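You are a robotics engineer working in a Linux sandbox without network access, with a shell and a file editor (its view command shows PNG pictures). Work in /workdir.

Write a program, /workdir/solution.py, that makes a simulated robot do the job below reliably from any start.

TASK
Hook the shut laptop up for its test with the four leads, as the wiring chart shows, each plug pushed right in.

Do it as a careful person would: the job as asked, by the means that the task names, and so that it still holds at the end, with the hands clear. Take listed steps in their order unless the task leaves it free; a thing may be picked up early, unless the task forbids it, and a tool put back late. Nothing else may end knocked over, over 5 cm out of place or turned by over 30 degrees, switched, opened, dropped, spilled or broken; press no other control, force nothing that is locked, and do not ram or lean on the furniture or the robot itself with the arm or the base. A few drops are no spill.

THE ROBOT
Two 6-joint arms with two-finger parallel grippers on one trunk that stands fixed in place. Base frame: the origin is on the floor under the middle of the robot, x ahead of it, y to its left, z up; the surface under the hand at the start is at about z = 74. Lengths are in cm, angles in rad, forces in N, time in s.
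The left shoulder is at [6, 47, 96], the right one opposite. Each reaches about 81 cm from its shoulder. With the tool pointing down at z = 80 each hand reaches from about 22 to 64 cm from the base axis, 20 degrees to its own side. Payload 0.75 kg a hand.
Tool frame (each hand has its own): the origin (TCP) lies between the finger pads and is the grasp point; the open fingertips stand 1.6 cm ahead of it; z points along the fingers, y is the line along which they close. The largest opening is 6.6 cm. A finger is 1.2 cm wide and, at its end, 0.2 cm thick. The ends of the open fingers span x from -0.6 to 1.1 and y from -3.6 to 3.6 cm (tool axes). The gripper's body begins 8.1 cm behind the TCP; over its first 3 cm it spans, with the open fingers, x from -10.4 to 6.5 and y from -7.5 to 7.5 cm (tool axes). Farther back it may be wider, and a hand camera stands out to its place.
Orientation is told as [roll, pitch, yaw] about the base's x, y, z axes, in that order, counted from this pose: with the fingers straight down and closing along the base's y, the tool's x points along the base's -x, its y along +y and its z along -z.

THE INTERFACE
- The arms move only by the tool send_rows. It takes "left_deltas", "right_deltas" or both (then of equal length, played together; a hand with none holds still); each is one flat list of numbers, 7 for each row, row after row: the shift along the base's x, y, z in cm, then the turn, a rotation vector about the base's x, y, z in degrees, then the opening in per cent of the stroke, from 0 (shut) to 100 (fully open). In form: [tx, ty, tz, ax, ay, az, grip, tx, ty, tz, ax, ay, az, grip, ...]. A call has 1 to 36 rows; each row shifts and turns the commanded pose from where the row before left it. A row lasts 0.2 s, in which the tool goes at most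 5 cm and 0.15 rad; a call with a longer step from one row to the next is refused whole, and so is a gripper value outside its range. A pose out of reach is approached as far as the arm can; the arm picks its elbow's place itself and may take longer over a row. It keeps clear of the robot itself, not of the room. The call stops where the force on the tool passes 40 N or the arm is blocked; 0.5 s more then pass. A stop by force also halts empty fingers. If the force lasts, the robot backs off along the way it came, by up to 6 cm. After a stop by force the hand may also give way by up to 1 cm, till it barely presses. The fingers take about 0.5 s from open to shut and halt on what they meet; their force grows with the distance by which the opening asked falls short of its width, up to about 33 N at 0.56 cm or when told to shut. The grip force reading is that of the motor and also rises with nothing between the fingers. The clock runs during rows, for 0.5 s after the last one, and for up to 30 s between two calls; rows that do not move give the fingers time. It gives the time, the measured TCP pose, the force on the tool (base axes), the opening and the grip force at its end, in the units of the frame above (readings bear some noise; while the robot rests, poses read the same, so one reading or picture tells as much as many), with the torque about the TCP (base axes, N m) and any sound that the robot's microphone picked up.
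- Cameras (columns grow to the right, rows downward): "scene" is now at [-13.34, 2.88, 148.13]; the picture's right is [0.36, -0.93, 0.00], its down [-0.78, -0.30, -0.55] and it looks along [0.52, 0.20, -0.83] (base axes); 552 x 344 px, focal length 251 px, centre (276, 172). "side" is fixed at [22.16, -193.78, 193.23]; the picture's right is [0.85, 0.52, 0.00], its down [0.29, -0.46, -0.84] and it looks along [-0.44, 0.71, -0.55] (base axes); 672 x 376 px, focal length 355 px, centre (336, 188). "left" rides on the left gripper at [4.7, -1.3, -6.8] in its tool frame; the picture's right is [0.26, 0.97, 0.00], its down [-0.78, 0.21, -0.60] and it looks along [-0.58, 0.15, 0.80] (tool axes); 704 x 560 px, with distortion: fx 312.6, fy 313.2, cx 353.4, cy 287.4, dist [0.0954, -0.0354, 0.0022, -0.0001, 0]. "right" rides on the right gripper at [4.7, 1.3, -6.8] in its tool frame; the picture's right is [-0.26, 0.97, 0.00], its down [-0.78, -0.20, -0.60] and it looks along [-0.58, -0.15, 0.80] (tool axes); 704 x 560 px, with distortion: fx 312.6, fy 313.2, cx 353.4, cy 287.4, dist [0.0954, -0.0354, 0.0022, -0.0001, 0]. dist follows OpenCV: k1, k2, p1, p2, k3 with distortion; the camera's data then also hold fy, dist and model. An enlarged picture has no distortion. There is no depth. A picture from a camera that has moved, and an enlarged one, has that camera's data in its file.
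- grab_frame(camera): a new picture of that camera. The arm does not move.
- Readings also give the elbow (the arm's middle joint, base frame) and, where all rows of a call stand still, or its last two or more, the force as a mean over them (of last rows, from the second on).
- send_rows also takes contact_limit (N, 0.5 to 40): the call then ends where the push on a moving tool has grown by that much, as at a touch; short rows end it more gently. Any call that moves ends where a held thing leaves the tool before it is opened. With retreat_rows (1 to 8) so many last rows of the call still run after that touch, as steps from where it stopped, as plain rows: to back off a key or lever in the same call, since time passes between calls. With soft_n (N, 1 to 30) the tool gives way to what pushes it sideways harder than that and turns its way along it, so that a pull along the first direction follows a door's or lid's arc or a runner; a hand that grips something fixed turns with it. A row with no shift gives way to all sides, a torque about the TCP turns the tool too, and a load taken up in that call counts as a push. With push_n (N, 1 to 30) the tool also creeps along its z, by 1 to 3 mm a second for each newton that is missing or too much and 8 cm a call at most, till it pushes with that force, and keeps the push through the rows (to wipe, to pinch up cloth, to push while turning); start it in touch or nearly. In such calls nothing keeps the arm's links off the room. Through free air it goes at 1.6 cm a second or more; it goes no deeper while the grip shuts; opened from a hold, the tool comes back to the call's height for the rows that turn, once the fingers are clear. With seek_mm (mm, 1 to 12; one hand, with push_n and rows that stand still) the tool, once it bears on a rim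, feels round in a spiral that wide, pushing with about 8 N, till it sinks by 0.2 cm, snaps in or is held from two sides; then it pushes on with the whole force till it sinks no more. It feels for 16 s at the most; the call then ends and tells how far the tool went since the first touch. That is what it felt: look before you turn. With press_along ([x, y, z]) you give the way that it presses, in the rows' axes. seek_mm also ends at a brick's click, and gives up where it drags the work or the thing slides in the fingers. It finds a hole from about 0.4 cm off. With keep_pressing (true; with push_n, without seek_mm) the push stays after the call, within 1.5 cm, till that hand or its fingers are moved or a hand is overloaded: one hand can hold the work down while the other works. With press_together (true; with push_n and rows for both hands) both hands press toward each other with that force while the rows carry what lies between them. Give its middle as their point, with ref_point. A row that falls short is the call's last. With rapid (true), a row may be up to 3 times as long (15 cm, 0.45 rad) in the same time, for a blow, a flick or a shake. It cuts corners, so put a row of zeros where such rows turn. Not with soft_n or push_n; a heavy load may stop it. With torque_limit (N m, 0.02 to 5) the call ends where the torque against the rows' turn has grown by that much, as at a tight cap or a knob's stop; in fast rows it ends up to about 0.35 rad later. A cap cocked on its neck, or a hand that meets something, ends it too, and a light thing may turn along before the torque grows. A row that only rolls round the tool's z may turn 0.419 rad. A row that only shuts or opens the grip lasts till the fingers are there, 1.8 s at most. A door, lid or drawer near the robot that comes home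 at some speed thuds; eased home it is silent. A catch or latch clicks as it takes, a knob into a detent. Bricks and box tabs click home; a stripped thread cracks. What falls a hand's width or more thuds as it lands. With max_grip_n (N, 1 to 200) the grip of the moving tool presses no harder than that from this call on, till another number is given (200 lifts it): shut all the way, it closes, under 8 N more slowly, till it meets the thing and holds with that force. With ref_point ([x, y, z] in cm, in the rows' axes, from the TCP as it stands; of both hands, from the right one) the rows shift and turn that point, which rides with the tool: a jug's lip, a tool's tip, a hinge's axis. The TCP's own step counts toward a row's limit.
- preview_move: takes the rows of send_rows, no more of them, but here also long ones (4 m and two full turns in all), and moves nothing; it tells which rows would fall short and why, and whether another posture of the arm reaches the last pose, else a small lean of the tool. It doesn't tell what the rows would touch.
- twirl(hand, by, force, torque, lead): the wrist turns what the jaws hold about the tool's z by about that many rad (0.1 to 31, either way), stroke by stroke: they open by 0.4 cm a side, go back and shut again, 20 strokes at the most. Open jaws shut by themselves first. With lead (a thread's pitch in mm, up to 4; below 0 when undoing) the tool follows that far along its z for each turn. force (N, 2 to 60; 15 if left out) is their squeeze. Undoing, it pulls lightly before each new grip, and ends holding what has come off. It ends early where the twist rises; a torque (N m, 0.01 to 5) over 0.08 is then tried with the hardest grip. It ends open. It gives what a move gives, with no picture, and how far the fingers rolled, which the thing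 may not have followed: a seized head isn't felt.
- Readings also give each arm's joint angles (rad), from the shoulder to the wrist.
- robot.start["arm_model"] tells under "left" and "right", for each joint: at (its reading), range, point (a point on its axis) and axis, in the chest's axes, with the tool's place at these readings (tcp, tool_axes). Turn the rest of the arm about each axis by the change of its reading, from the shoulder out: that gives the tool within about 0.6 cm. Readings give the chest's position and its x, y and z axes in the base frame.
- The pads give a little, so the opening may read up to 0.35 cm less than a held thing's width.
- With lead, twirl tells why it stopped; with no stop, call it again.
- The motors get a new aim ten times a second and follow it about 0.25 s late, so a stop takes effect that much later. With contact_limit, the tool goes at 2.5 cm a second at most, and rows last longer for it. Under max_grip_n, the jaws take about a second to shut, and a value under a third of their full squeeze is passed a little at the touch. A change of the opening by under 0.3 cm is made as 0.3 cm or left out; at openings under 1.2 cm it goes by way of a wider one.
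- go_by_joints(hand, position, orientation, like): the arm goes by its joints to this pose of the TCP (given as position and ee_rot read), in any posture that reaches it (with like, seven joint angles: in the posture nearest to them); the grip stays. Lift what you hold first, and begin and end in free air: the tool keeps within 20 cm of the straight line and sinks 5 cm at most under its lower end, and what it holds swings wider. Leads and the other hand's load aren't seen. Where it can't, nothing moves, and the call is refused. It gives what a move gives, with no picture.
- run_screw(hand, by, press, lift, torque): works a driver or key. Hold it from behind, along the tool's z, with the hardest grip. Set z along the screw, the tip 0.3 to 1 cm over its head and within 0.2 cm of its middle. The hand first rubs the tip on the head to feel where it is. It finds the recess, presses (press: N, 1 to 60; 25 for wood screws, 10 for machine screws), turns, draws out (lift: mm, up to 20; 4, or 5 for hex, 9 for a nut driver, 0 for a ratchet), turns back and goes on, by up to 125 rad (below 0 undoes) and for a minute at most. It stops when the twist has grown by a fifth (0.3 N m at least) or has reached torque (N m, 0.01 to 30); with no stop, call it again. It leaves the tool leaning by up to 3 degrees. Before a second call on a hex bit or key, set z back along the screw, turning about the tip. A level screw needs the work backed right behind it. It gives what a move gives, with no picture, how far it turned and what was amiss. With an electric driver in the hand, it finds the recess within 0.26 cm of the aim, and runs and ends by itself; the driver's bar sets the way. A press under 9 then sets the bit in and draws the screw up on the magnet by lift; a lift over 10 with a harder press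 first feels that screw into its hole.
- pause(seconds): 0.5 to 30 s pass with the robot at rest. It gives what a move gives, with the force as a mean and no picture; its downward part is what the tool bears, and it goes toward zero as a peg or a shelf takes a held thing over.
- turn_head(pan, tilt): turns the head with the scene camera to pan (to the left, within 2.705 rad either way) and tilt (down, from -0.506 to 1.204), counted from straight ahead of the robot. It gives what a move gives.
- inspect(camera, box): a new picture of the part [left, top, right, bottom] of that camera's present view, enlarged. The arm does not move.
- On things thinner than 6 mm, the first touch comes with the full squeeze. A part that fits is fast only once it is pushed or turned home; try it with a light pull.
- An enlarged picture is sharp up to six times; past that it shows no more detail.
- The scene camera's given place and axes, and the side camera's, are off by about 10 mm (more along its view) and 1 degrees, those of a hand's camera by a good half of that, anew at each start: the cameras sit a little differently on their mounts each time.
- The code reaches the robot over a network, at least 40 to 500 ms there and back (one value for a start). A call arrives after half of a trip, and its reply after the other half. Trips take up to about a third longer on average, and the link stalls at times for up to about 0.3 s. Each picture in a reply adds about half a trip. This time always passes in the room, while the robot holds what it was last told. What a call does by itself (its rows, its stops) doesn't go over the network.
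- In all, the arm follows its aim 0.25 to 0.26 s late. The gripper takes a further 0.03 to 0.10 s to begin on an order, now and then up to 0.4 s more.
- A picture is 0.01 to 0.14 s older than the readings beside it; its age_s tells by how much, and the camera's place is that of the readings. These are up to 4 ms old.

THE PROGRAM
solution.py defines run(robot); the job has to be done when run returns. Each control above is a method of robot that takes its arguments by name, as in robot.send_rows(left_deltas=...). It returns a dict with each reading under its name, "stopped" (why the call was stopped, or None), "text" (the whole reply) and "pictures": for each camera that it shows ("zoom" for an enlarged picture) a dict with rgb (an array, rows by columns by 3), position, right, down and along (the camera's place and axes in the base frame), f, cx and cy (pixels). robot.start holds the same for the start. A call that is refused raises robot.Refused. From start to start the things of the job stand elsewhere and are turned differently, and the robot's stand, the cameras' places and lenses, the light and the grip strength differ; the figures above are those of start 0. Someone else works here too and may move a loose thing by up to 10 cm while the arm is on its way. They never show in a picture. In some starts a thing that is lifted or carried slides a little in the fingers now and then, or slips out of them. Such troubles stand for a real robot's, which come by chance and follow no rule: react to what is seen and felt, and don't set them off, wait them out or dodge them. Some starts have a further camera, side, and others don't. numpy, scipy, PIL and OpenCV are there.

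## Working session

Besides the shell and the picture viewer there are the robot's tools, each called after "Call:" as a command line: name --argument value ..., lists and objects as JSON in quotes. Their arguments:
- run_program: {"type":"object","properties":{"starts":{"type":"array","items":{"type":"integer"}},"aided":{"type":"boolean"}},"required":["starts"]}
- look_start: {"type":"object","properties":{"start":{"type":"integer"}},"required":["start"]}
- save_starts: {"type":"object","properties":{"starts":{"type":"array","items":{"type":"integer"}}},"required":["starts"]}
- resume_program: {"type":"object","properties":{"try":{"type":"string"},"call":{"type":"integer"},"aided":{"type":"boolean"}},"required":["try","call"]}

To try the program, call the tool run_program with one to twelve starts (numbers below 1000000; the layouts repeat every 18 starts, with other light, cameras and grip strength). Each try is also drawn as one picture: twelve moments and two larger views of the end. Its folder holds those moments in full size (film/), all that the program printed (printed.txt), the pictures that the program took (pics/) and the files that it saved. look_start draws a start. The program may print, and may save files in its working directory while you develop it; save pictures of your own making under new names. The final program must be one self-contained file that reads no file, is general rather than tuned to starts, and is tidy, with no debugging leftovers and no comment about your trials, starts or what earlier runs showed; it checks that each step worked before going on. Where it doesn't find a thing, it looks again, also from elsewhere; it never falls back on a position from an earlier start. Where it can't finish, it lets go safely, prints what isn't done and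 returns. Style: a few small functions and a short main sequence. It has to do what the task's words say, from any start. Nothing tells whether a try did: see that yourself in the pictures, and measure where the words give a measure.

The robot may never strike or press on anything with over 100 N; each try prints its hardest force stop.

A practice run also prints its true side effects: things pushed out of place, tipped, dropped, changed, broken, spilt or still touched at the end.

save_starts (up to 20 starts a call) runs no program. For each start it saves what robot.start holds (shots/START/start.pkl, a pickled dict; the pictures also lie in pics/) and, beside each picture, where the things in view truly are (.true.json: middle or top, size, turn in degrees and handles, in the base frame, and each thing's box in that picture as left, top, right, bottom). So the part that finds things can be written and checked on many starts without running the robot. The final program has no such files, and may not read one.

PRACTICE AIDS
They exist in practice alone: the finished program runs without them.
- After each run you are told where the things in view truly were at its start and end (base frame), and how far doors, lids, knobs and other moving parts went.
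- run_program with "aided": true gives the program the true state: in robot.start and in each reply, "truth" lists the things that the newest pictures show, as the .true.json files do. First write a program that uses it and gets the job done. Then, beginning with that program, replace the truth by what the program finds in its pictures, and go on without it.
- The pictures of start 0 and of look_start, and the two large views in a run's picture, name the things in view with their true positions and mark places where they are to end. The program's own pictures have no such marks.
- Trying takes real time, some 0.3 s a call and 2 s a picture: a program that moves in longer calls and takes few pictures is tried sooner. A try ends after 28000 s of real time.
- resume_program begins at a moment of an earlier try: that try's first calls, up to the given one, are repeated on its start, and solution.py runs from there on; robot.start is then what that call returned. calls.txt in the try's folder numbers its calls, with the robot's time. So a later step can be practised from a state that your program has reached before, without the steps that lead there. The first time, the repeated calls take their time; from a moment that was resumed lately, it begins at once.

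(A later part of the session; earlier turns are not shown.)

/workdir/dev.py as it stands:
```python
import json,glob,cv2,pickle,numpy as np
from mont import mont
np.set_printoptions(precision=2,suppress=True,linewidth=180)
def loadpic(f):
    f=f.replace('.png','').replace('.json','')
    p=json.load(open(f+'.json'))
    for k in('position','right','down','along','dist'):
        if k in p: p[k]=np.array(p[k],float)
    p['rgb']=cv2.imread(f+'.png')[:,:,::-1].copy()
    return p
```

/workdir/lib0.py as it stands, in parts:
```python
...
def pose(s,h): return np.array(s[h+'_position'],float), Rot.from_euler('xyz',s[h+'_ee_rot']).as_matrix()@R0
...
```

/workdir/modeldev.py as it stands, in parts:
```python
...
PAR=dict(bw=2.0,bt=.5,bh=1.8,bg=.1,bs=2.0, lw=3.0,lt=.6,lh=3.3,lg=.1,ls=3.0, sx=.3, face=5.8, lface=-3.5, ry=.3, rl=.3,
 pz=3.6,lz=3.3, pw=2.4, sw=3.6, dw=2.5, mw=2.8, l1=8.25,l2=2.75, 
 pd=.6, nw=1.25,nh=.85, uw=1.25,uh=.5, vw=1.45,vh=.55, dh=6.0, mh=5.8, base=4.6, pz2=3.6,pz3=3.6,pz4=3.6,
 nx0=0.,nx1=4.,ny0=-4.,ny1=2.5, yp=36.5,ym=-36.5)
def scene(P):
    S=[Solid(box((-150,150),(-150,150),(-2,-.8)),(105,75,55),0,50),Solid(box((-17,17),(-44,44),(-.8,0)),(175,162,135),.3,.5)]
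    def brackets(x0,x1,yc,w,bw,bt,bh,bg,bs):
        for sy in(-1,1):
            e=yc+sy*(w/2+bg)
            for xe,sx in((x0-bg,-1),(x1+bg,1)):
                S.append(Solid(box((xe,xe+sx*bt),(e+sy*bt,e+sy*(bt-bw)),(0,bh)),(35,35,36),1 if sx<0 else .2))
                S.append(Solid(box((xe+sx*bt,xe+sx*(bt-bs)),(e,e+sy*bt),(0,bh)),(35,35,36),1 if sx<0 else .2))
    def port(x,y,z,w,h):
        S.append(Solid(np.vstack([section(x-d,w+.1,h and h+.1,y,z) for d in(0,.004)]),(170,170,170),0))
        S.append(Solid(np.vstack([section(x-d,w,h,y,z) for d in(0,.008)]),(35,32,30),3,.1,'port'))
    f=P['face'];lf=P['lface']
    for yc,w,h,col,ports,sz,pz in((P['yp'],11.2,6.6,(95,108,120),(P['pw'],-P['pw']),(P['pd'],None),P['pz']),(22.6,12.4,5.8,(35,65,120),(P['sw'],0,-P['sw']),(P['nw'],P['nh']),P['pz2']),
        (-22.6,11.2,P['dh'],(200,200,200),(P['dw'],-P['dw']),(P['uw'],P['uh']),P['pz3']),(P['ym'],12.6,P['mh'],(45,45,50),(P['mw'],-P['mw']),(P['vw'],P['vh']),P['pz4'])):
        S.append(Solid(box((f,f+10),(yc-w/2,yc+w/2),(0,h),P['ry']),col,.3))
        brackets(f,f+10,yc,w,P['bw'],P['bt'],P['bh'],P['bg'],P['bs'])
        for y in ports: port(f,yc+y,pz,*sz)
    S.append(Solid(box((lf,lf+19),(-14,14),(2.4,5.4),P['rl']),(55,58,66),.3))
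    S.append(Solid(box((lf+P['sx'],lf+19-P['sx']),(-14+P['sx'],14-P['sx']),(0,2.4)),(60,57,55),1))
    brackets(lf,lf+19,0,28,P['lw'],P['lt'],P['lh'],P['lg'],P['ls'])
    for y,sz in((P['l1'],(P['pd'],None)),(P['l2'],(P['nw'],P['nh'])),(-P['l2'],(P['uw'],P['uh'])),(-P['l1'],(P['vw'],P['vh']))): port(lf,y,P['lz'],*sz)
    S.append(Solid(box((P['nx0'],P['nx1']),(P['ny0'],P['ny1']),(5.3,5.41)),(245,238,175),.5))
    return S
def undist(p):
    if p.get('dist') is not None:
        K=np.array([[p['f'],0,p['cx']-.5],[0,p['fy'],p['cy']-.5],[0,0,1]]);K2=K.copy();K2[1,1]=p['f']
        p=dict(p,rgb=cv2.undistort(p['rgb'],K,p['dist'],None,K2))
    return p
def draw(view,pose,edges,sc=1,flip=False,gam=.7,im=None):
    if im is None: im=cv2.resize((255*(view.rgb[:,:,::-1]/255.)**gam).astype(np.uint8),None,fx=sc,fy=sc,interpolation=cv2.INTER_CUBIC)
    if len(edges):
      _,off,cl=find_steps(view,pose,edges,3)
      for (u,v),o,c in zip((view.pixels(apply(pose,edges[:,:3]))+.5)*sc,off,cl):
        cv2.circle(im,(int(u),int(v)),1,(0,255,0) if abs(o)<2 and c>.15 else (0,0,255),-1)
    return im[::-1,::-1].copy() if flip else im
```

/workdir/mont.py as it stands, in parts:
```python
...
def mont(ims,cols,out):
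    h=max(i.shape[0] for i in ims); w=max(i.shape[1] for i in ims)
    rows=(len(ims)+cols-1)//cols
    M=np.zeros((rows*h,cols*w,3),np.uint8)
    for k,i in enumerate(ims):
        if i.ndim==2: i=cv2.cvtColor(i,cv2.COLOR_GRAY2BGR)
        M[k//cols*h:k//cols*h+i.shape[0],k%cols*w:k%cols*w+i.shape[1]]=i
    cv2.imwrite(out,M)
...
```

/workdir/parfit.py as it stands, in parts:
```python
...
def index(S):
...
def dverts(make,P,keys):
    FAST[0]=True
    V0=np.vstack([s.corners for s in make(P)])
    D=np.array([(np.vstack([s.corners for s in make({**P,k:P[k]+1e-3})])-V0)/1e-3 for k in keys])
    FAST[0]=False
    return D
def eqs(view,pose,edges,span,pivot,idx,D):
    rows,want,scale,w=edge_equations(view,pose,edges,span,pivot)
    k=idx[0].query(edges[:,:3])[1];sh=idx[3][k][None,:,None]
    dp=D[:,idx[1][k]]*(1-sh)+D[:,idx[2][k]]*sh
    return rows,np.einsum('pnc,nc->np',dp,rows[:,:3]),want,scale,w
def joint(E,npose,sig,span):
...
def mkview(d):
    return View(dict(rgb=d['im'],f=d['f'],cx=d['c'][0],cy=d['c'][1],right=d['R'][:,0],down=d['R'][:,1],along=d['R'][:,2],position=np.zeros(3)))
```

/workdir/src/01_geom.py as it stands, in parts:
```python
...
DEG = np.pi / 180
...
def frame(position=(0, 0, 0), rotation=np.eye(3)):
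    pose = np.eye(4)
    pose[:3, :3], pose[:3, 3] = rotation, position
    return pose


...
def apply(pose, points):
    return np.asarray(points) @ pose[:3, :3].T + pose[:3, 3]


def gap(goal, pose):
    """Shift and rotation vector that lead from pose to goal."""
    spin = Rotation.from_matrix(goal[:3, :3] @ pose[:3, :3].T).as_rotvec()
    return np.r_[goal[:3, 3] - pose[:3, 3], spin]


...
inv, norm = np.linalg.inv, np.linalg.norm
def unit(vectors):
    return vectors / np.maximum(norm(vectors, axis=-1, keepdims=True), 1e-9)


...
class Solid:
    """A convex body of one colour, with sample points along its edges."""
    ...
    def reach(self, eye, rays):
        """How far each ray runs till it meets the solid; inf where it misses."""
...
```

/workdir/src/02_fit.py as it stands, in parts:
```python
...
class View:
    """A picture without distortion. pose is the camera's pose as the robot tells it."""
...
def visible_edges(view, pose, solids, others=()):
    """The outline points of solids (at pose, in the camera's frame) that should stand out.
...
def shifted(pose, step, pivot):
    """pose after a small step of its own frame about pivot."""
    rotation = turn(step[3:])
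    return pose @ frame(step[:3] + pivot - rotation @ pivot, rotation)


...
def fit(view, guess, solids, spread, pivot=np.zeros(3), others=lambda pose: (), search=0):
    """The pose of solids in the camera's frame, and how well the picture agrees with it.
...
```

View /workdir/v/a.png

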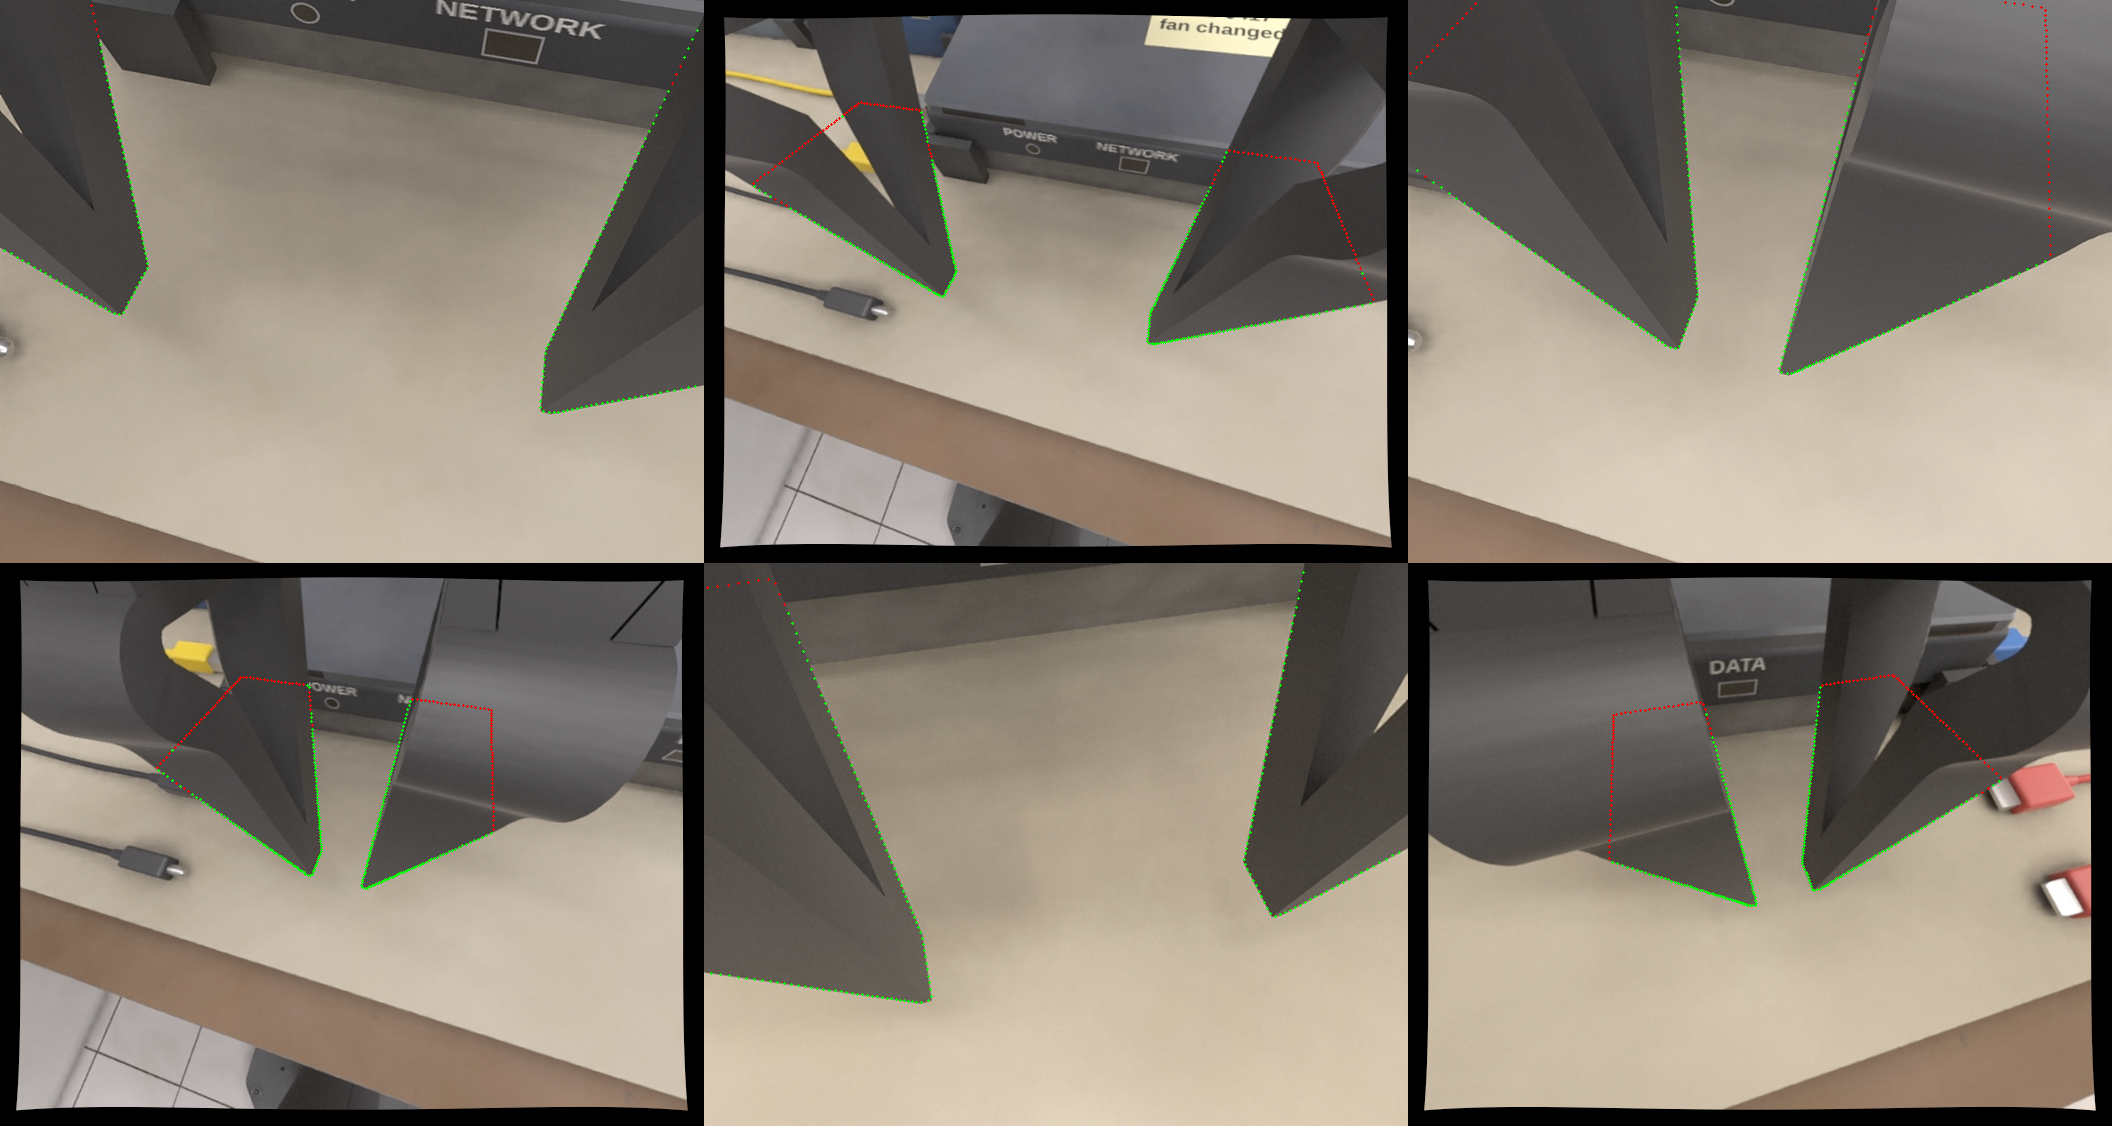

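```bash
cd /workdir && cat runs/005_start11/solution.py | sed -n '/def run/,$p'; cat runs/005_start11/calls.txt | head -20 | cut -c1-200
```

```text
def run(robot):
    b=B(robot); s=robot.start
    x,y=45.8,-5.0
    b.go('right',[24,-58,104],ori(0,0,0),v=4.9,still=0)
    def view(h,p,R,zs=()):
        b.go(h,[x+p[0],y+p[1],p[2]],R,still=2)
        c=robot.grab_frame(camera=h)['pictures'][h]
        for P,k in zs: zoomat(robot,h,c,[x+P[0],y+P[1],P[2]],k)
    for h,sg in(('left',1),('right',-1)):
        if h=='right': b.go('left',[24,58,104],ori(0,0,0),v=4.9,still=0)
        for yy in (36.5,22.6):
            view(h,[-4,sg*yy,92],ori(0,-10,0))
            view(h,[0,sg*yy,84],ori(0,-20,0),[((5.8,sg*yy,78.5),2)])
            view(h,[2,sg*yy,81],ori(0,-35,0),[((5.8,sg*yy,78.5),2)])
            view(h,[-1,sg*(yy+3),85],ori(0,-25,-sg*30))
            view(h,[-1,sg*(yy-3),87],ori(0,-25,sg*25))
        view(h,[-12,sg*10,92],ori(0,-10,0))
        for yy in (11,5.5,0):
            view(h,[-9,sg*yy,84],ori(0,-20,0),[((-3.5,sg*yy,78.5),2)])
            view(h,[-7,sg*yy,81],ori(0,-35,0),[((-3.5,sg*yy,78.5),2)])
        view(h,[-9,sg*12,84],ori(0,-25,-sg*35))
        view(h,[-9,sg*16,88],ori(0,-25,0))
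        # plugs: side, top, back
        for P in ((-4.3,sg*19.9,75.4),(-13.7,sg*16.4,75.4)):
            view(h,[P[0]-1,P[1],79.5],ori(0,-25,0),[(P,3)])
            view(h,[P[0]+2,P[1],86],ori(0,25,0),[(P,4)])
            view(h,[P[0],P[1]+sg*1,84],ori(0,-10,-sg*90),[(P,4)])
            view(h,[P[0],P[1],79],ori(0,-10,-sg*90),[(P,3)])
            view(h,[P[0],P[1],88],ori(0,-10,0))
    b.save()
1 2.4 s send_rows
2 5.8 s send_rows
3 6.0 s grab_frame
4 7.7 s send_rows
5 7.8 s grab_frame
6 8.0 s inspect
7 9.7 s send_rows
8 9.8 s grab_frame
9 10.0 s inspect
10 12.3 s send_rows
11 12.4 s grab_frame
12 15.5 s send_rows
13 15.6 s grab_frame
14 17.9 s send_rows
15 18.0 s grab_frame
16 19.7 s send_rows
17 19.8 s grab_frame
18 20.0 s inspect
19 21.7 s send_rows
20 21.8 s grab_frame
```

```bash
cd /workdir && cat > t3.py <<'EOF'
from parfit import *
V=[d for d in pickle.load(open('v/fing.pkl','rb')) if d['w']>1 and d['f']<400]
P,T=pickle.load(open('v/fp.pkl','rb'))
def occ(w):
    out=[]
    for s in (1,-1):
        a=[(.68,0,1.7),(.68,.18,1.7),(-.31,0,1.68),(-.31,.18,1.68),(1.62,.5,-3),(1.62,2.27,-3),(-1.97,.46,-3),(-1.97,2.27,-3),(-3.7,.9,-8),(-3.7,3.4,-8),(2,.9,-8),(2,3.4,-8)]
        b=[(1.1,.33,-1.5),(1.1,1.7,-1.5),(2.2,.45,-2.6),(2.2,2.4,-2.6),(3.0,.55,-3.7),(3.0,2.9,-3.7),(3.4,.68,-5),(3.4,3.4,-5),(3.3,.9,-8),(3.3,3.4,-8),(0,.9,-8),(0,3.4,-8)]
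        for p in (a,b): out.append(Solid((np.array(p)+(0,w/2,0))*(1,s,1),(45,44,44),0,5))
    return out
ims=[]
for d in V:
    v=mkview(d);pose=T[d['h']]
    u,vv=np.meshgrid(np.arange(0,v.size[0],2),np.arange(0,v.size[1],2))
    rays=unit(v.rays(np.c_[u.ravel(),vv.ravel()]))@pose[:3,:3]
    im=(255*(v.rgb[:,:,::-1]/255.)**.7).astype(np.uint8).copy()
    for k,s in enumerate(occ(d['w'])):
        m=np.isfinite(s.reach(inv(pose)[:3,3],rays)).reshape(u.shape).astype(np.uint8)
        c,_=cv2.findContours(m,0,1);cv2.drawContours(im,[x*2 for x in c],-1,(0,255,0) if k%2 else (0,0,255),1)
    ims.append(im[::-1,::-1])
print(len(ims));mont(ims[:6],3,'v/a.png')
EOF
python3 t3.py
```

```text
8
```

View /workdir/v/a.png

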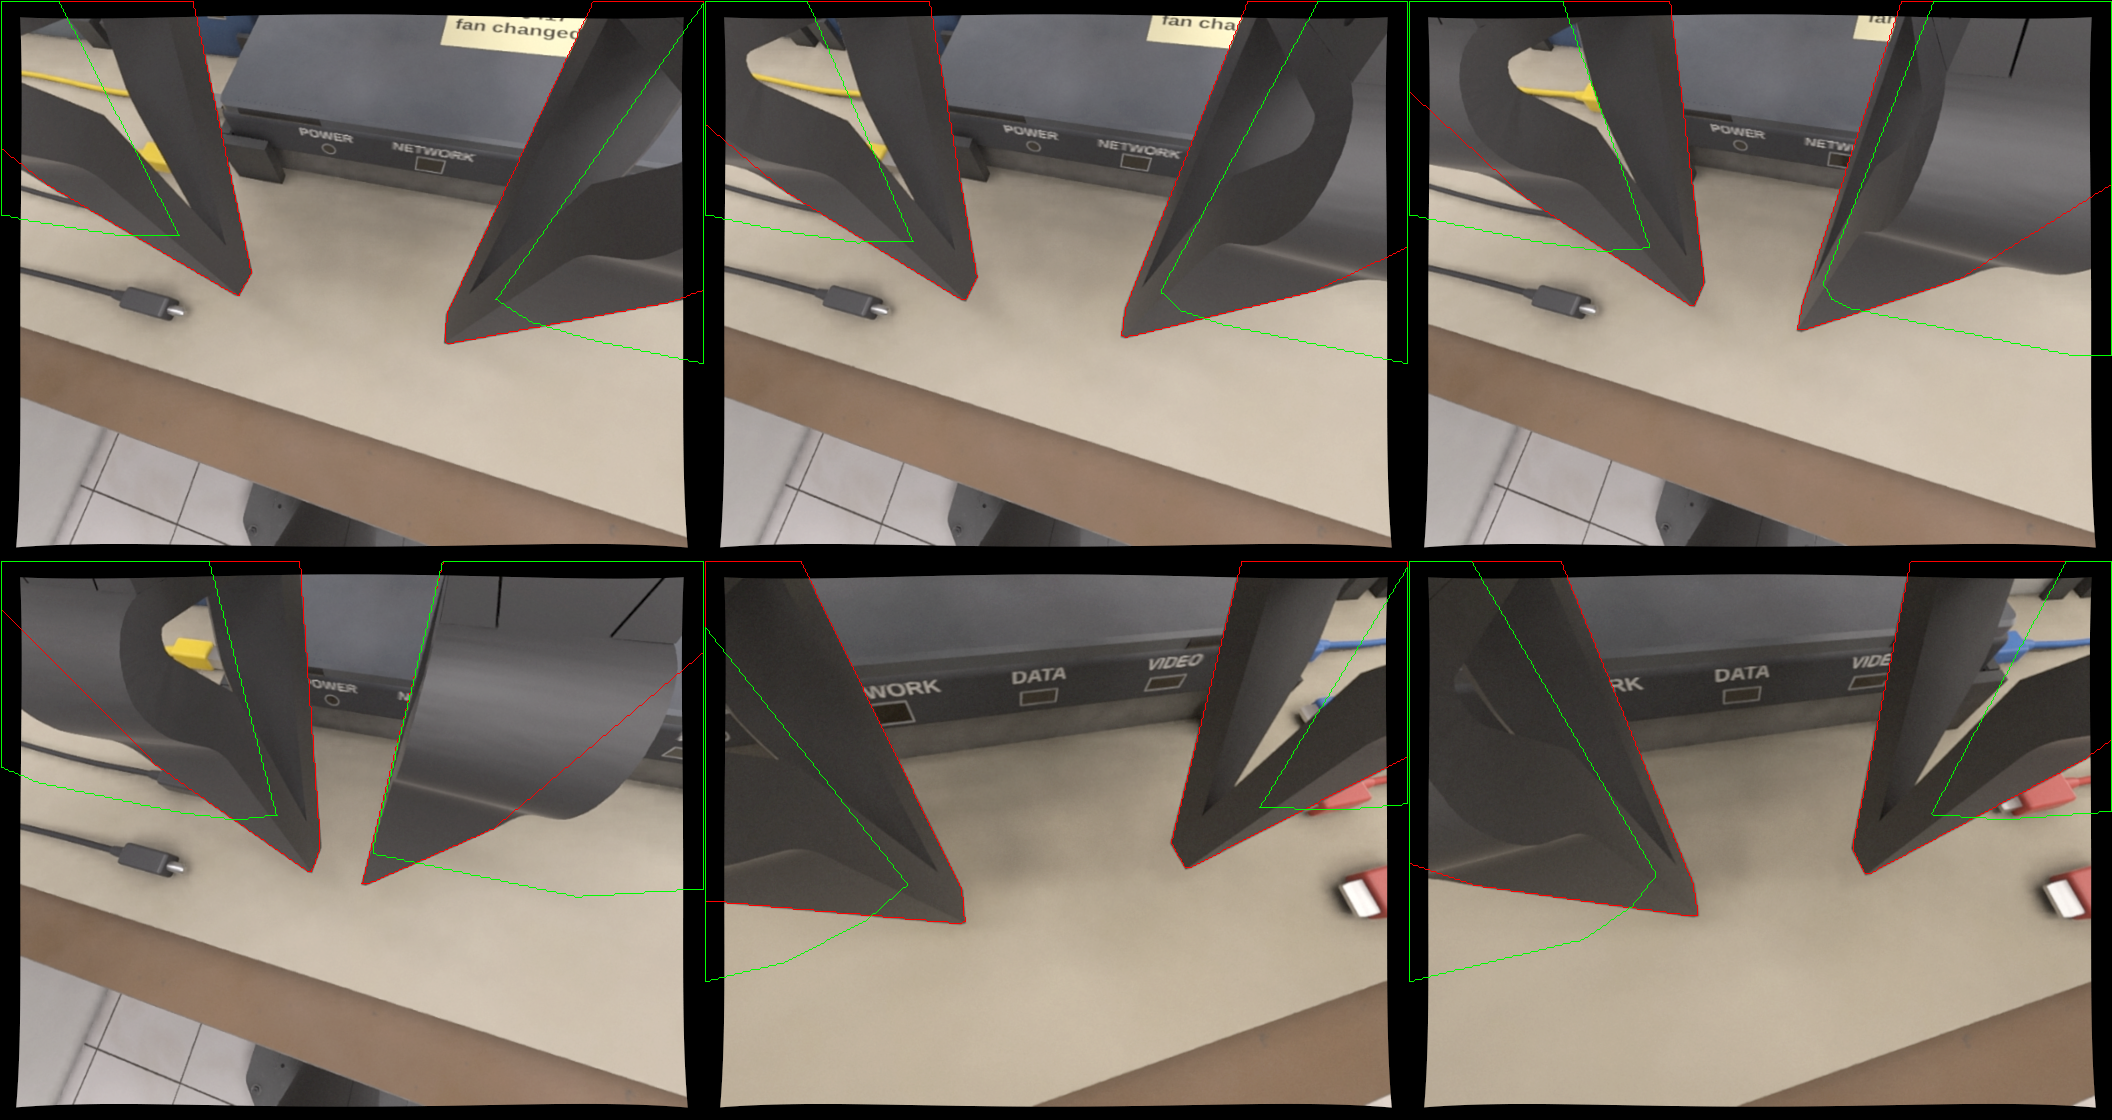

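```bash
cd /workdir && python3 - <<'EOF'
s=open('t3.py').read()
import re
s=re.sub(r"b=\[\(1.1.*\n","b=[(1.6,.5,-3),(1.6,2.3,-3),(2.3,.57,-3.8),(2.3,2.3,-3.8),(2.9,.68,-4.9),(2.9,2.3,-4.9),(3.1,.95,-8),(3.1,2.3,-8),(0,.95,-8),(0,2.3,-8)]\n",s)
open('t3.py','w').write(s)
EOF
python3 t3.py
```

```text
8
```

View /workdir/v/a.png

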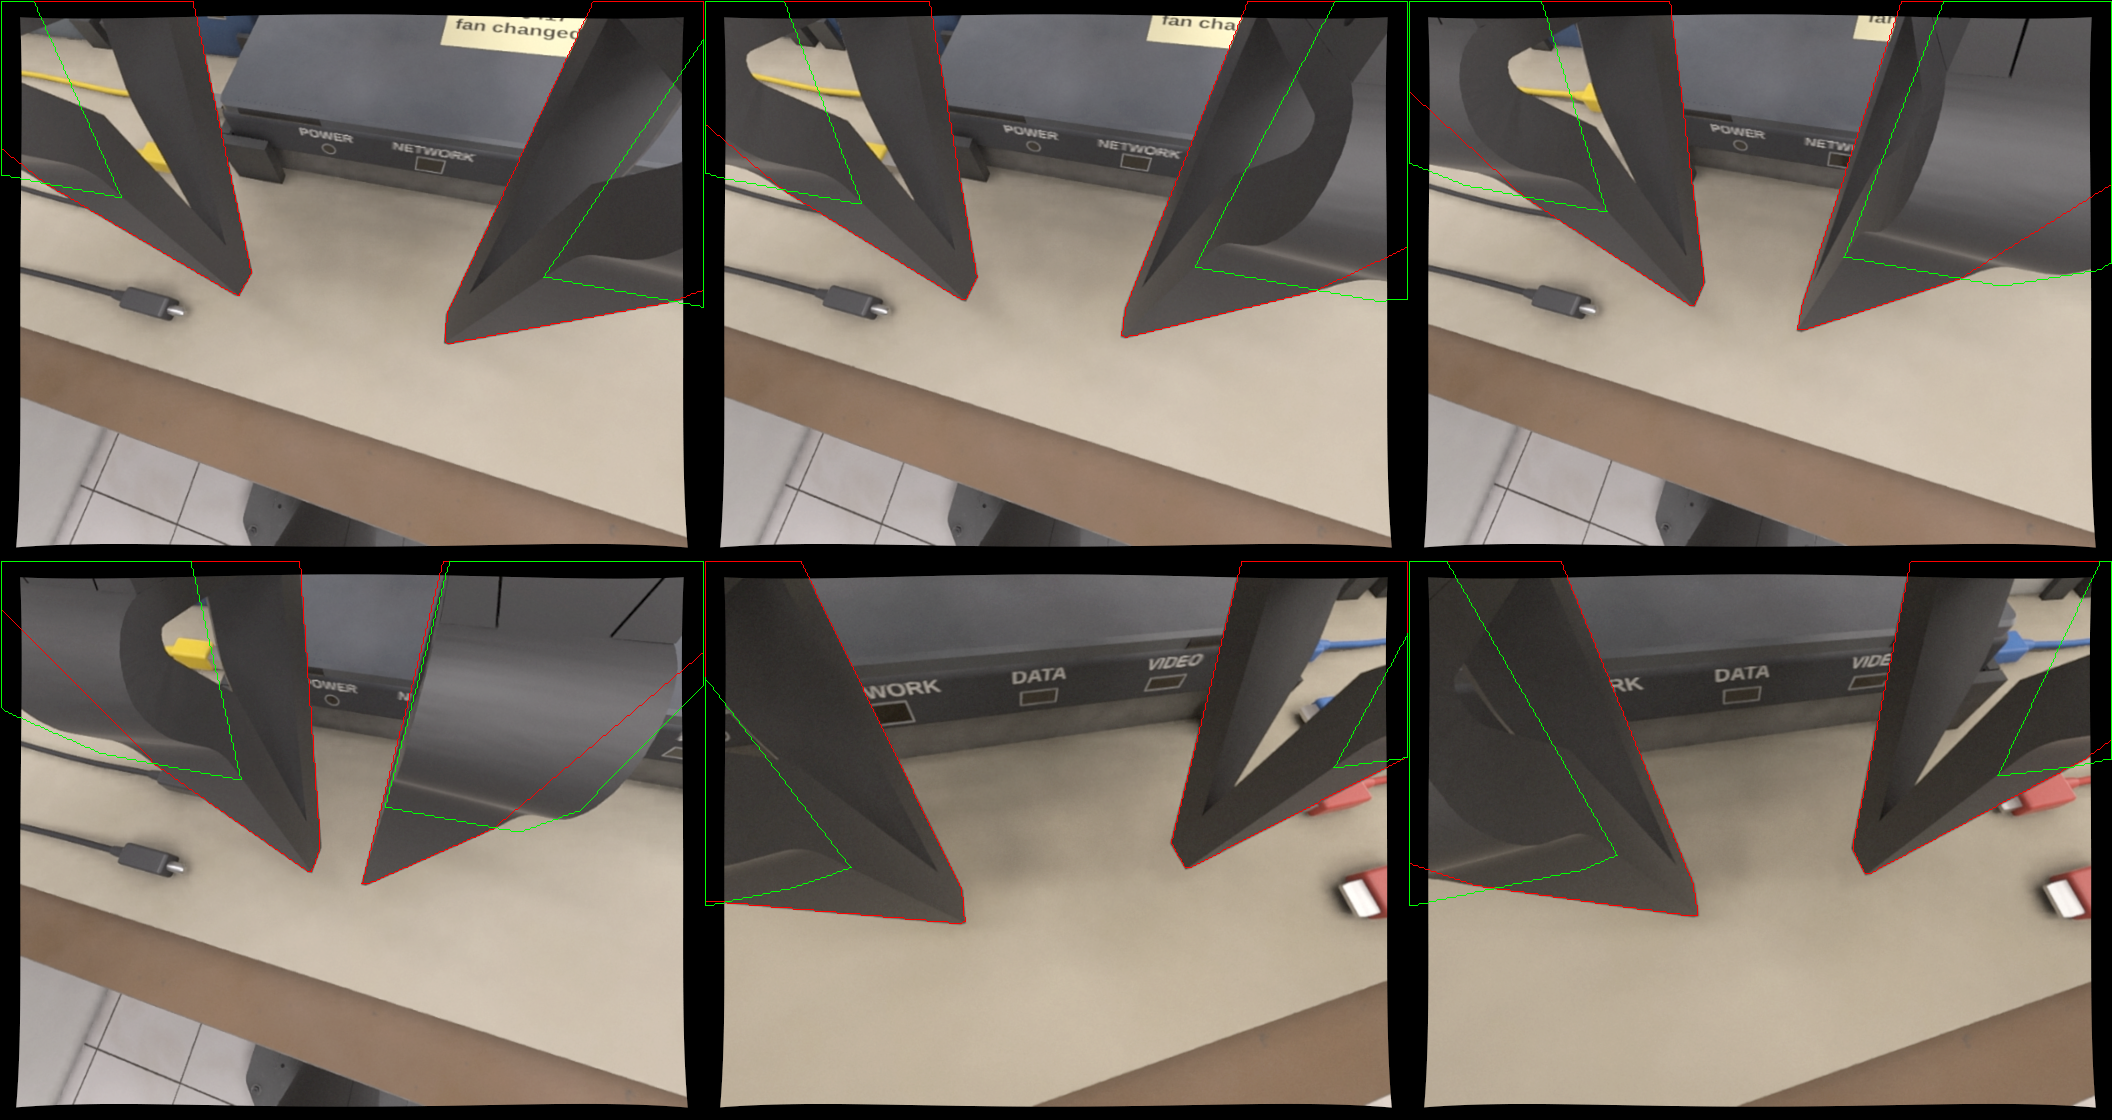

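```bash
cd /workdir && python3 - <<'EOF'
s=open('modeldev.py').read()
s=s.replace("mw=2.8","mw=2.4").replace("(P['ym'],12.6,","(P['ym'],11.2,").replace("nx0=0.,nx1=4.,ny0=-4.,ny1=2.5","nx0=2.,nx1=6.,ny0=-3.,ny1=3.4")
s=s.replace("p=dict(p,rgb=cv2.undistort(p['rgb'],K,p['dist'],None,K2))","p=dict(p,rgb=cv2.undistort(p['rgb'],K,p['dist'],None,K2)[20:-20,24:-24],cx=p['cx']-24,cy=p['cy']-20)")
s+='''
def occ(w):
    out=[]
    for s in (1,-1):
        a=[(.68,0,1.7),(.68,.18,1.7),(-.31,0,1.68),(-.31,.18,1.68),(1.62,.5,-3),(1.62,2.27,-3),(-1.97,.46,-3),(-1.97,2.27,-3),(-3.7,.9,-8),(-3.7,3.4,-8),(2,.9,-8),(2,3.4,-8)]
        b=[(1.6,.5,-3),(1.6,2.3,-3),(2.3,.57,-3.8),(2.3,2.4,-3.8),(2.95,.68,-4.9),(2.95,2.4,-4.9),(3.2,.95,-8),(3.2,2.4,-8),(0,.95,-8),(0,2.4,-8)]
        for p in (a,b): out.append(Solid((np.array(p)+(0,w/2,0))*(1,s,1),(45,44,44),0,5))
    return out
R0=np.diag([-1.,1,-1])
def toolpose(r,h): return frame(r[h+'_position'],Rotation.from_euler('xyz',r[h+'_ee_rot']).as_matrix()@R0)
'''
open('modeldev.py','w').write(s)
EOF
cat > t4.py <<'EOF'
from parfit import *
import os,time
_,T=pickle.load(open('v/fp.pkl','rb'))
board=frame((45.8,-5,74.8))
S=scene(PAR);O=occ(6.6)
fs=sorted(glob.glob('runs/005_start11/pics/*.png'))
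out=[]
log=pickle.load(open('runs/005_start11/log.pkl','rb'))
for f in fs:
    n=int(os.path.basename(f)[:3]);cam=f.split('_')[-1][:-4]
    if n==0: continue
    v=View(undist(loadpic(f)))
    if cam=='zoom':
        out[-1]['zoom'].append(f);continue
    k=int(np.argmin([norm(apply(toolpose(l[3],cam),(4.7,-1.3 if cam=='left' else 1.3,-6.8))-v.pose[:3,3])+(l[0]!=cam)*99+norm(gap(toolpose(l[3],cam)@inv(T[cam]),v.pose)[3:])*10 for l in log]))
    tool=toolpose(log[k][3],cam)
    guess=T[cam]@inv(tool)@board
    piv=apply(inv(board),tool[:3,3]);t=time.time()
    pose,a=fit(v,guess,S,[.7,.7,.7,.04,.04,.04],piv,lambda p:[(T[cam],O)],search=5)
    true=board@inv(pose)@T[cam]
    g=gap(true,tool)
    print(n,cam,'%.2f'%a,apply(inv(board),tool[:3,3]),g[:3],g[3:]/DEG,'%.1f'%(time.time()-t))
    out.append(dict(f=f,h=cam,pose=pose,a=a,tool=tool,q=np.array(log[k][3][cam+'_joint angles']),zoom=[],k=k))
pickle.dump(out,open('v/views.pkl','wb'))
EOF
python3 t4.py
```

```text
4 left 0.88 [-3.95 36.43 17.76] [-0.05 -0.06  0.18] [-0.32  3.27  3.06] 0.5
6 left 0.81 [-0.37 36.42  9.94] [ 0.06  0.57 -0.02] [-1.18  3.9   3.39] 0.3
9 left 0.55 [ 1.99 36.8   6.96] [ 0.55  1.19 -0.06] [0.2  0.19 4.2 ] 0.3
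13 left 0.83 [-1.97 39.56  9.71] [-0.06  0.23 -0.28] [-2.    1.73  1.87] 0.3
15 left 0.74 [-1.6  34.12 12.51] [ 0.1   0.72 -0.01] [-0.86  2.56  3.56] 0.3
18 left 0.82 [-4.32 23.1  17.39] [-0.05  0.41  0.14] [-0.38  3.02  2.56] 0.4
20 left 0.76 [-0.4  22.55  9.88] [0.11 0.75 0.16] [-0.69  3.42  2.85] 0.4
23 left 0.64 [ 2.04 22.92  6.78] [0.67 1.06 0.12] [0.15 3.97 4.23] 0.3
27 left 0.70 [-1.34 25.61  9.87] [ 0.07  0.5  -0.02] [0.06 2.94 2.88] 0.4
29 left 0.74 [-1.3  20.25 12.28] [0.12 0.77 0.22] [-0.82  3.02  2.97] 0.4
32 left 0.83 [-12.13  10.46  16.65] [-0.14  0.59 -0.02] [0.49 2.25 2.1 ] 0.4
34 left 0.84 [-9.38 11.25  9.74] [ 0.3   0.8  -0.13] [0.39 1.81 2.86] 0.4
37 left 0.86 [-6.91 11.4   6.72] [ 0.59  0.98 -0.16] [0.13 0.78 3.94] 0.4
41 left 0.42 [-9.01  6.25  9.07] [-0.65 -0.18  1.79] [-0.37  5.72  2.08] 0.4
44 left 0.47 [-7.01  5.98  6.57] [-0.51 -0.1   0.9 ] [-0.06  3.59  3.07] 0.3
47 left 0.81 [-9.16  0.78  8.93] [0.02 0.91 0.07] [0.01 2.5  1.59] 0.4
51 left 0.84 [-6.88  0.46  6.47] [ 0.25  1.06 -0.08] [-0.4   2.29  2.08] 0.4
54 left 0.71 [-9.42 12.46  8.84] [ 0.39  0.77 -0.38] [0.73 1.67 2.88] 0.4
57 left 0.64 [-9.35 16.78 12.22] [-0.11  1.08  0.49] [-0.36  2.69  2.4 ] 0.4
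59 left 0.74 [-5.39 19.94  5.58] [0.28 1.   0.11] [-0.06  1.97  2.99] 0.4
63 left 0.82 [-2.77 20.16 11.24] [0.01 0.31 0.71] [-0.46  2.64  1.29] 0.3
66 left 0.74 [-4.75 21.05  8.6 ] [0.06 0.46 0.32] [-0.15  2.62  1.77] 0.4
70 left 0.67 [-4.44 20.32  4.68] [0.18 0.44 0.27] [0.01 2.85 1.83] 0.4
74 left 0.69 [-4.72 20.61 12.05] [-0.06  0.8   0.58] [-0.96  3.77  1.75] 0.4
76 left 0.77 [-14.7   16.45   5.58] [0.07 1.13 0.21] [0.11 1.31 2.61] 0.4
80 left 0.82 [-12.33  16.7   11.25] [0.15 0.35 0.75] [-0.14  3.22  1.5 ] 0.3
83 left 0.65 [-13.96  17.75   8.81] [ 0.06  0.51 -0.15] [-0.41  2.77  2.18] 0.4
87 left 0.68 [-13.67  16.95   4.57] [-0.24  0.86 -0.63] [-0.71 -0.04  2.33] 0.4
91 left 0.79 [-14.05  17.19  12.25] [-0.13  0.61  0.1 ] [0.33 2.16 2.42] 0.4
95 right 0.83 [ -4.83 -36.38  17.07] [0.22 0.5  0.61] [-3.3   0.15  0.59] 0.3
97 right 0.81 [ -0.35 -36.29   9.67] [0.15 0.68 0.67] [-1.99  1.83  1.83] 0.3
100 right 0.74 [  1.37 -36.56   7.38] [-0.31  1.26  0.52] [-0.66  1.58  3.1 ] 0.3
104 right 0.77 [ -2.47 -39.48  10.4 ] [-0.52  0.24  0.26] [-3.31  0.16  1.33] 0.3
106 right 0.71 [ -1.99 -33.88  12.97] [0.31 0.81 0.34] [-1.85 -0.97  1.45] 0.3
109 right 0.74 [ -4.91 -22.99  17.91] [ 0.1  -0.23  0.51] [-1.09 -1.74  1.69] 0.4
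111 right 0.76 [ -0.74 -22.39  10.21] [0.1  0.54 0.65] [-1.16  0.41  2.15] 0.3
114 right 0.71 [  1.59 -22.8    7.27] [-0.25  1.33  0.56] [-0.62  2.54  2.82] 0.3
118 right 0.73 [ -2.18 -25.67  10.31] [0.05 0.63 0.56] [-2.72  0.98  1.33] 0.4
120 right 0.75 [ -2.13 -20.03  12.77] [0.3  0.45 1.03] [0.46 0.23 3.  ] 0.4
123 right 0.81 [-12.89 -10.66  17.07] [-0.03  0.46  0.1 ] [-1.32 -3.17  1.48] 0.4
125 right 0.69 [ -9.71 -11.    10.4 ] [-0.28  0.81  0.01] [-1.26 -3.04  2.13] 0.4
128 right 0.54 [ -7.3  -11.2    7.44] [-1.16  1.51  1.38] [0.9  1.06 3.79] 0.4
131 right 0.82 [-9.84 -6.03  9.89] [-0.29  0.53  0.07] [-0.15 -2.92  2.77] 0.3
135 right 0.54 [-7.49 -5.78  7.24] [ 0.02  0.5  -0.9 ] [-0.31 -4.42  2.39] 0.3
138 right 0.76 [-10.    -0.58   9.54] [-0.2   0.78 -0.  ] [-0.46 -3.38  1.5 ] 0.3
141 right 0.40 [-7.62 -0.28  7.09] [-0.57  0.08  1.51] [-1.89  4.32  0.48] 0.4
145 right 0.76 [-10.12 -12.05   9.36] [-0.49  0.63 -0.04] [-0.71 -2.42  1.96] 0.4
147 right 0.67 [-10.11 -16.65  13.29] [-0.48  0.61  1.02] [ 0.01 -1.23  2.93] 0.4
150 right 0.76 [ -6.2  -19.53   5.79] [-0.46  1.05  0.46] [-1.42 -0.45  2.89] 0.3
153 right 0.73 [ -3.51 -19.93  11.87] [ 0.02 -0.41  0.15] [-1.7  -1.26  1.46] 0.3
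157 right 0.60 [ -5.3  -20.93   9.46] [-0.15 -0.06 -0.02] [-2.54 -3.03  1.71] 0.4
160 right 0.71 [ -5.09 -20.22   5.22] [-0.16  0.02 -0.02] [-2.28 -2.6   1.94] 0.3
163 right 0.72 [ -5.57 -20.56  13.04] [0.21 0.19 0.49] [-1.26 -1.12  1.54] 0.3
166 right 0.81 [-15.36 -16.73   5.95] [-0.59  0.94  0.16] [ 0.3  -1.41  3.02] 0.4
169 right 0.86 [-12.85 -16.76  11.94] [ 0.04 -0.13 -0.36] [-2.77 -2.26  1.26] 0.3
173 right 0.68 [-14.59 -17.67   9.72] [ 0.14  0.1  -0.23] [-1.56 -1.94  1.79] 0.5
176 right 0.82 [-14.38 -16.64   5.31] [ 0.01  0.19 -0.09] [-1.25 -1.57  2.05] 0.3
179 right 0.80 [-14.83 -17.04  13.35] [-0.02  0.29  0.37] [-0.82 -2.35  1.79] 0.4
```

```bash
cd /workdir && cat > t5.py <<'EOF'
from parfit import *
import sys
_,T=pickle.load(open('v/fp.pkl','rb'))
W=[d for d in pickle.load(open('v/views.pkl','rb'))]
O=occ(6.6);P=dict(PAR)
for d in W:
    d['vs']=[View(undist(loadpic(d['f'])))]+[View(loadpic(z)) for z in d['zoom']]
G=[d for d in W if d['a']>.62]
keys=[k for k in P if k not in('face','base','pz')]
for span in(6,5,4,3,3,2,2):
    S=scene(P);idx=index(S);D=dverts(scene,P,keys);E=[]
    for i,d in enumerate(G):
        piv=inv(d['pose'])[:3,3]
        for v in d['vs']:
            rel=inv(v.pose)@d['vs'][0].pose
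            rel[:3,3]=0
            e=visible_edges(v,rel@d['pose'],S,[(rel@T[d['h']],O)])
            if len(e)>10: E.append((i,*eqs(v,rel@d['pose'],e,span*(1 if v.f<400 else 1.5),piv,idx,D),np.zeros(6),[1,1,1,.05,.05,.05]))
    sig=[.02 if k in('l1','yp','ym','lface') else .2 for k in keys]
    dp,ds,sd=joint(E,len(G),sig,span)
    for k,x in zip(keys,dp):P[k]+=x
    for i,d in enumerate(G):d['pose']=shifted(d['pose'],ds[i],inv(d['pose'])[:3,3])
print({k:round(float(v),3) for k,v in P.items()});print(sd)
S=scene(P)
ims=[]
for i in (1,3,9,11,16,20,27,29,33,36,39,46):
    d=G[i];v=d['vs'][0];ims.append(draw(v,d['pose'],visible_edges(v,d['pose'],S,[(T[d['h']],O)]),1,True))
mont(ims[:6],3,'v/a.png');mont(ims[6:],3,'v/b.png')
for d in W: d.pop('vs')
pickle.dump((P,G),open('v/bundle.pkl','wb'))
EOF
python3 t5.py
```

```text
{'bw': 1.876, 'bt': 0.493, 'bh': 2.109, 'bg': 0.033, 'bs': 1.928, 'lw': 3.088, 'lt': 1.041, 'lh': 3.26, 'lg': -0.319, 'ls': 3.102, 'sx': 0.484, 'face': 5.8, 'lface': -3.496, 'ry': 0.294, 'rl': 0.43, 'pz': 3.6, 'lz': 3.3, 'pw': 2.4, 'sw': 3.606, 'dw': 2.402, 'mw': 2.402, 'l1': 8.099, 'l2': 2.707, 'pd': 0.516, 'nw': 1.219, 'nh': 0.791, 'uw': 1.302, 'uh': 0.524, 'vw': 1.426, 'vh': 0.438, 'dh': 5.994, 'mh': 5.91, 'base': 4.6, 'pz2': 3.466, 'pz3': 3.458, 'pz4': 3.462, 'nx0': 2.514, 'nx1': 5.997, 'ny0': -3.494, 'ny1': 3.509, 'yp': 36.513, 'ym': -36.501}
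[0.   0.01 0.01 0.01 0.01 0.01 0.02 0.01 0.02 0.01 0.01 0.01 0.01 0.03 0.01 0.01 0.   0.   0.01 0.01 0.01 0.01 0.01 0.01 0.01 0.01 0.01 0.01 0.01 0.02 0.01 0.01 0.01 0.15 0.02
 0.01 0.01 0.01 0.01]
```

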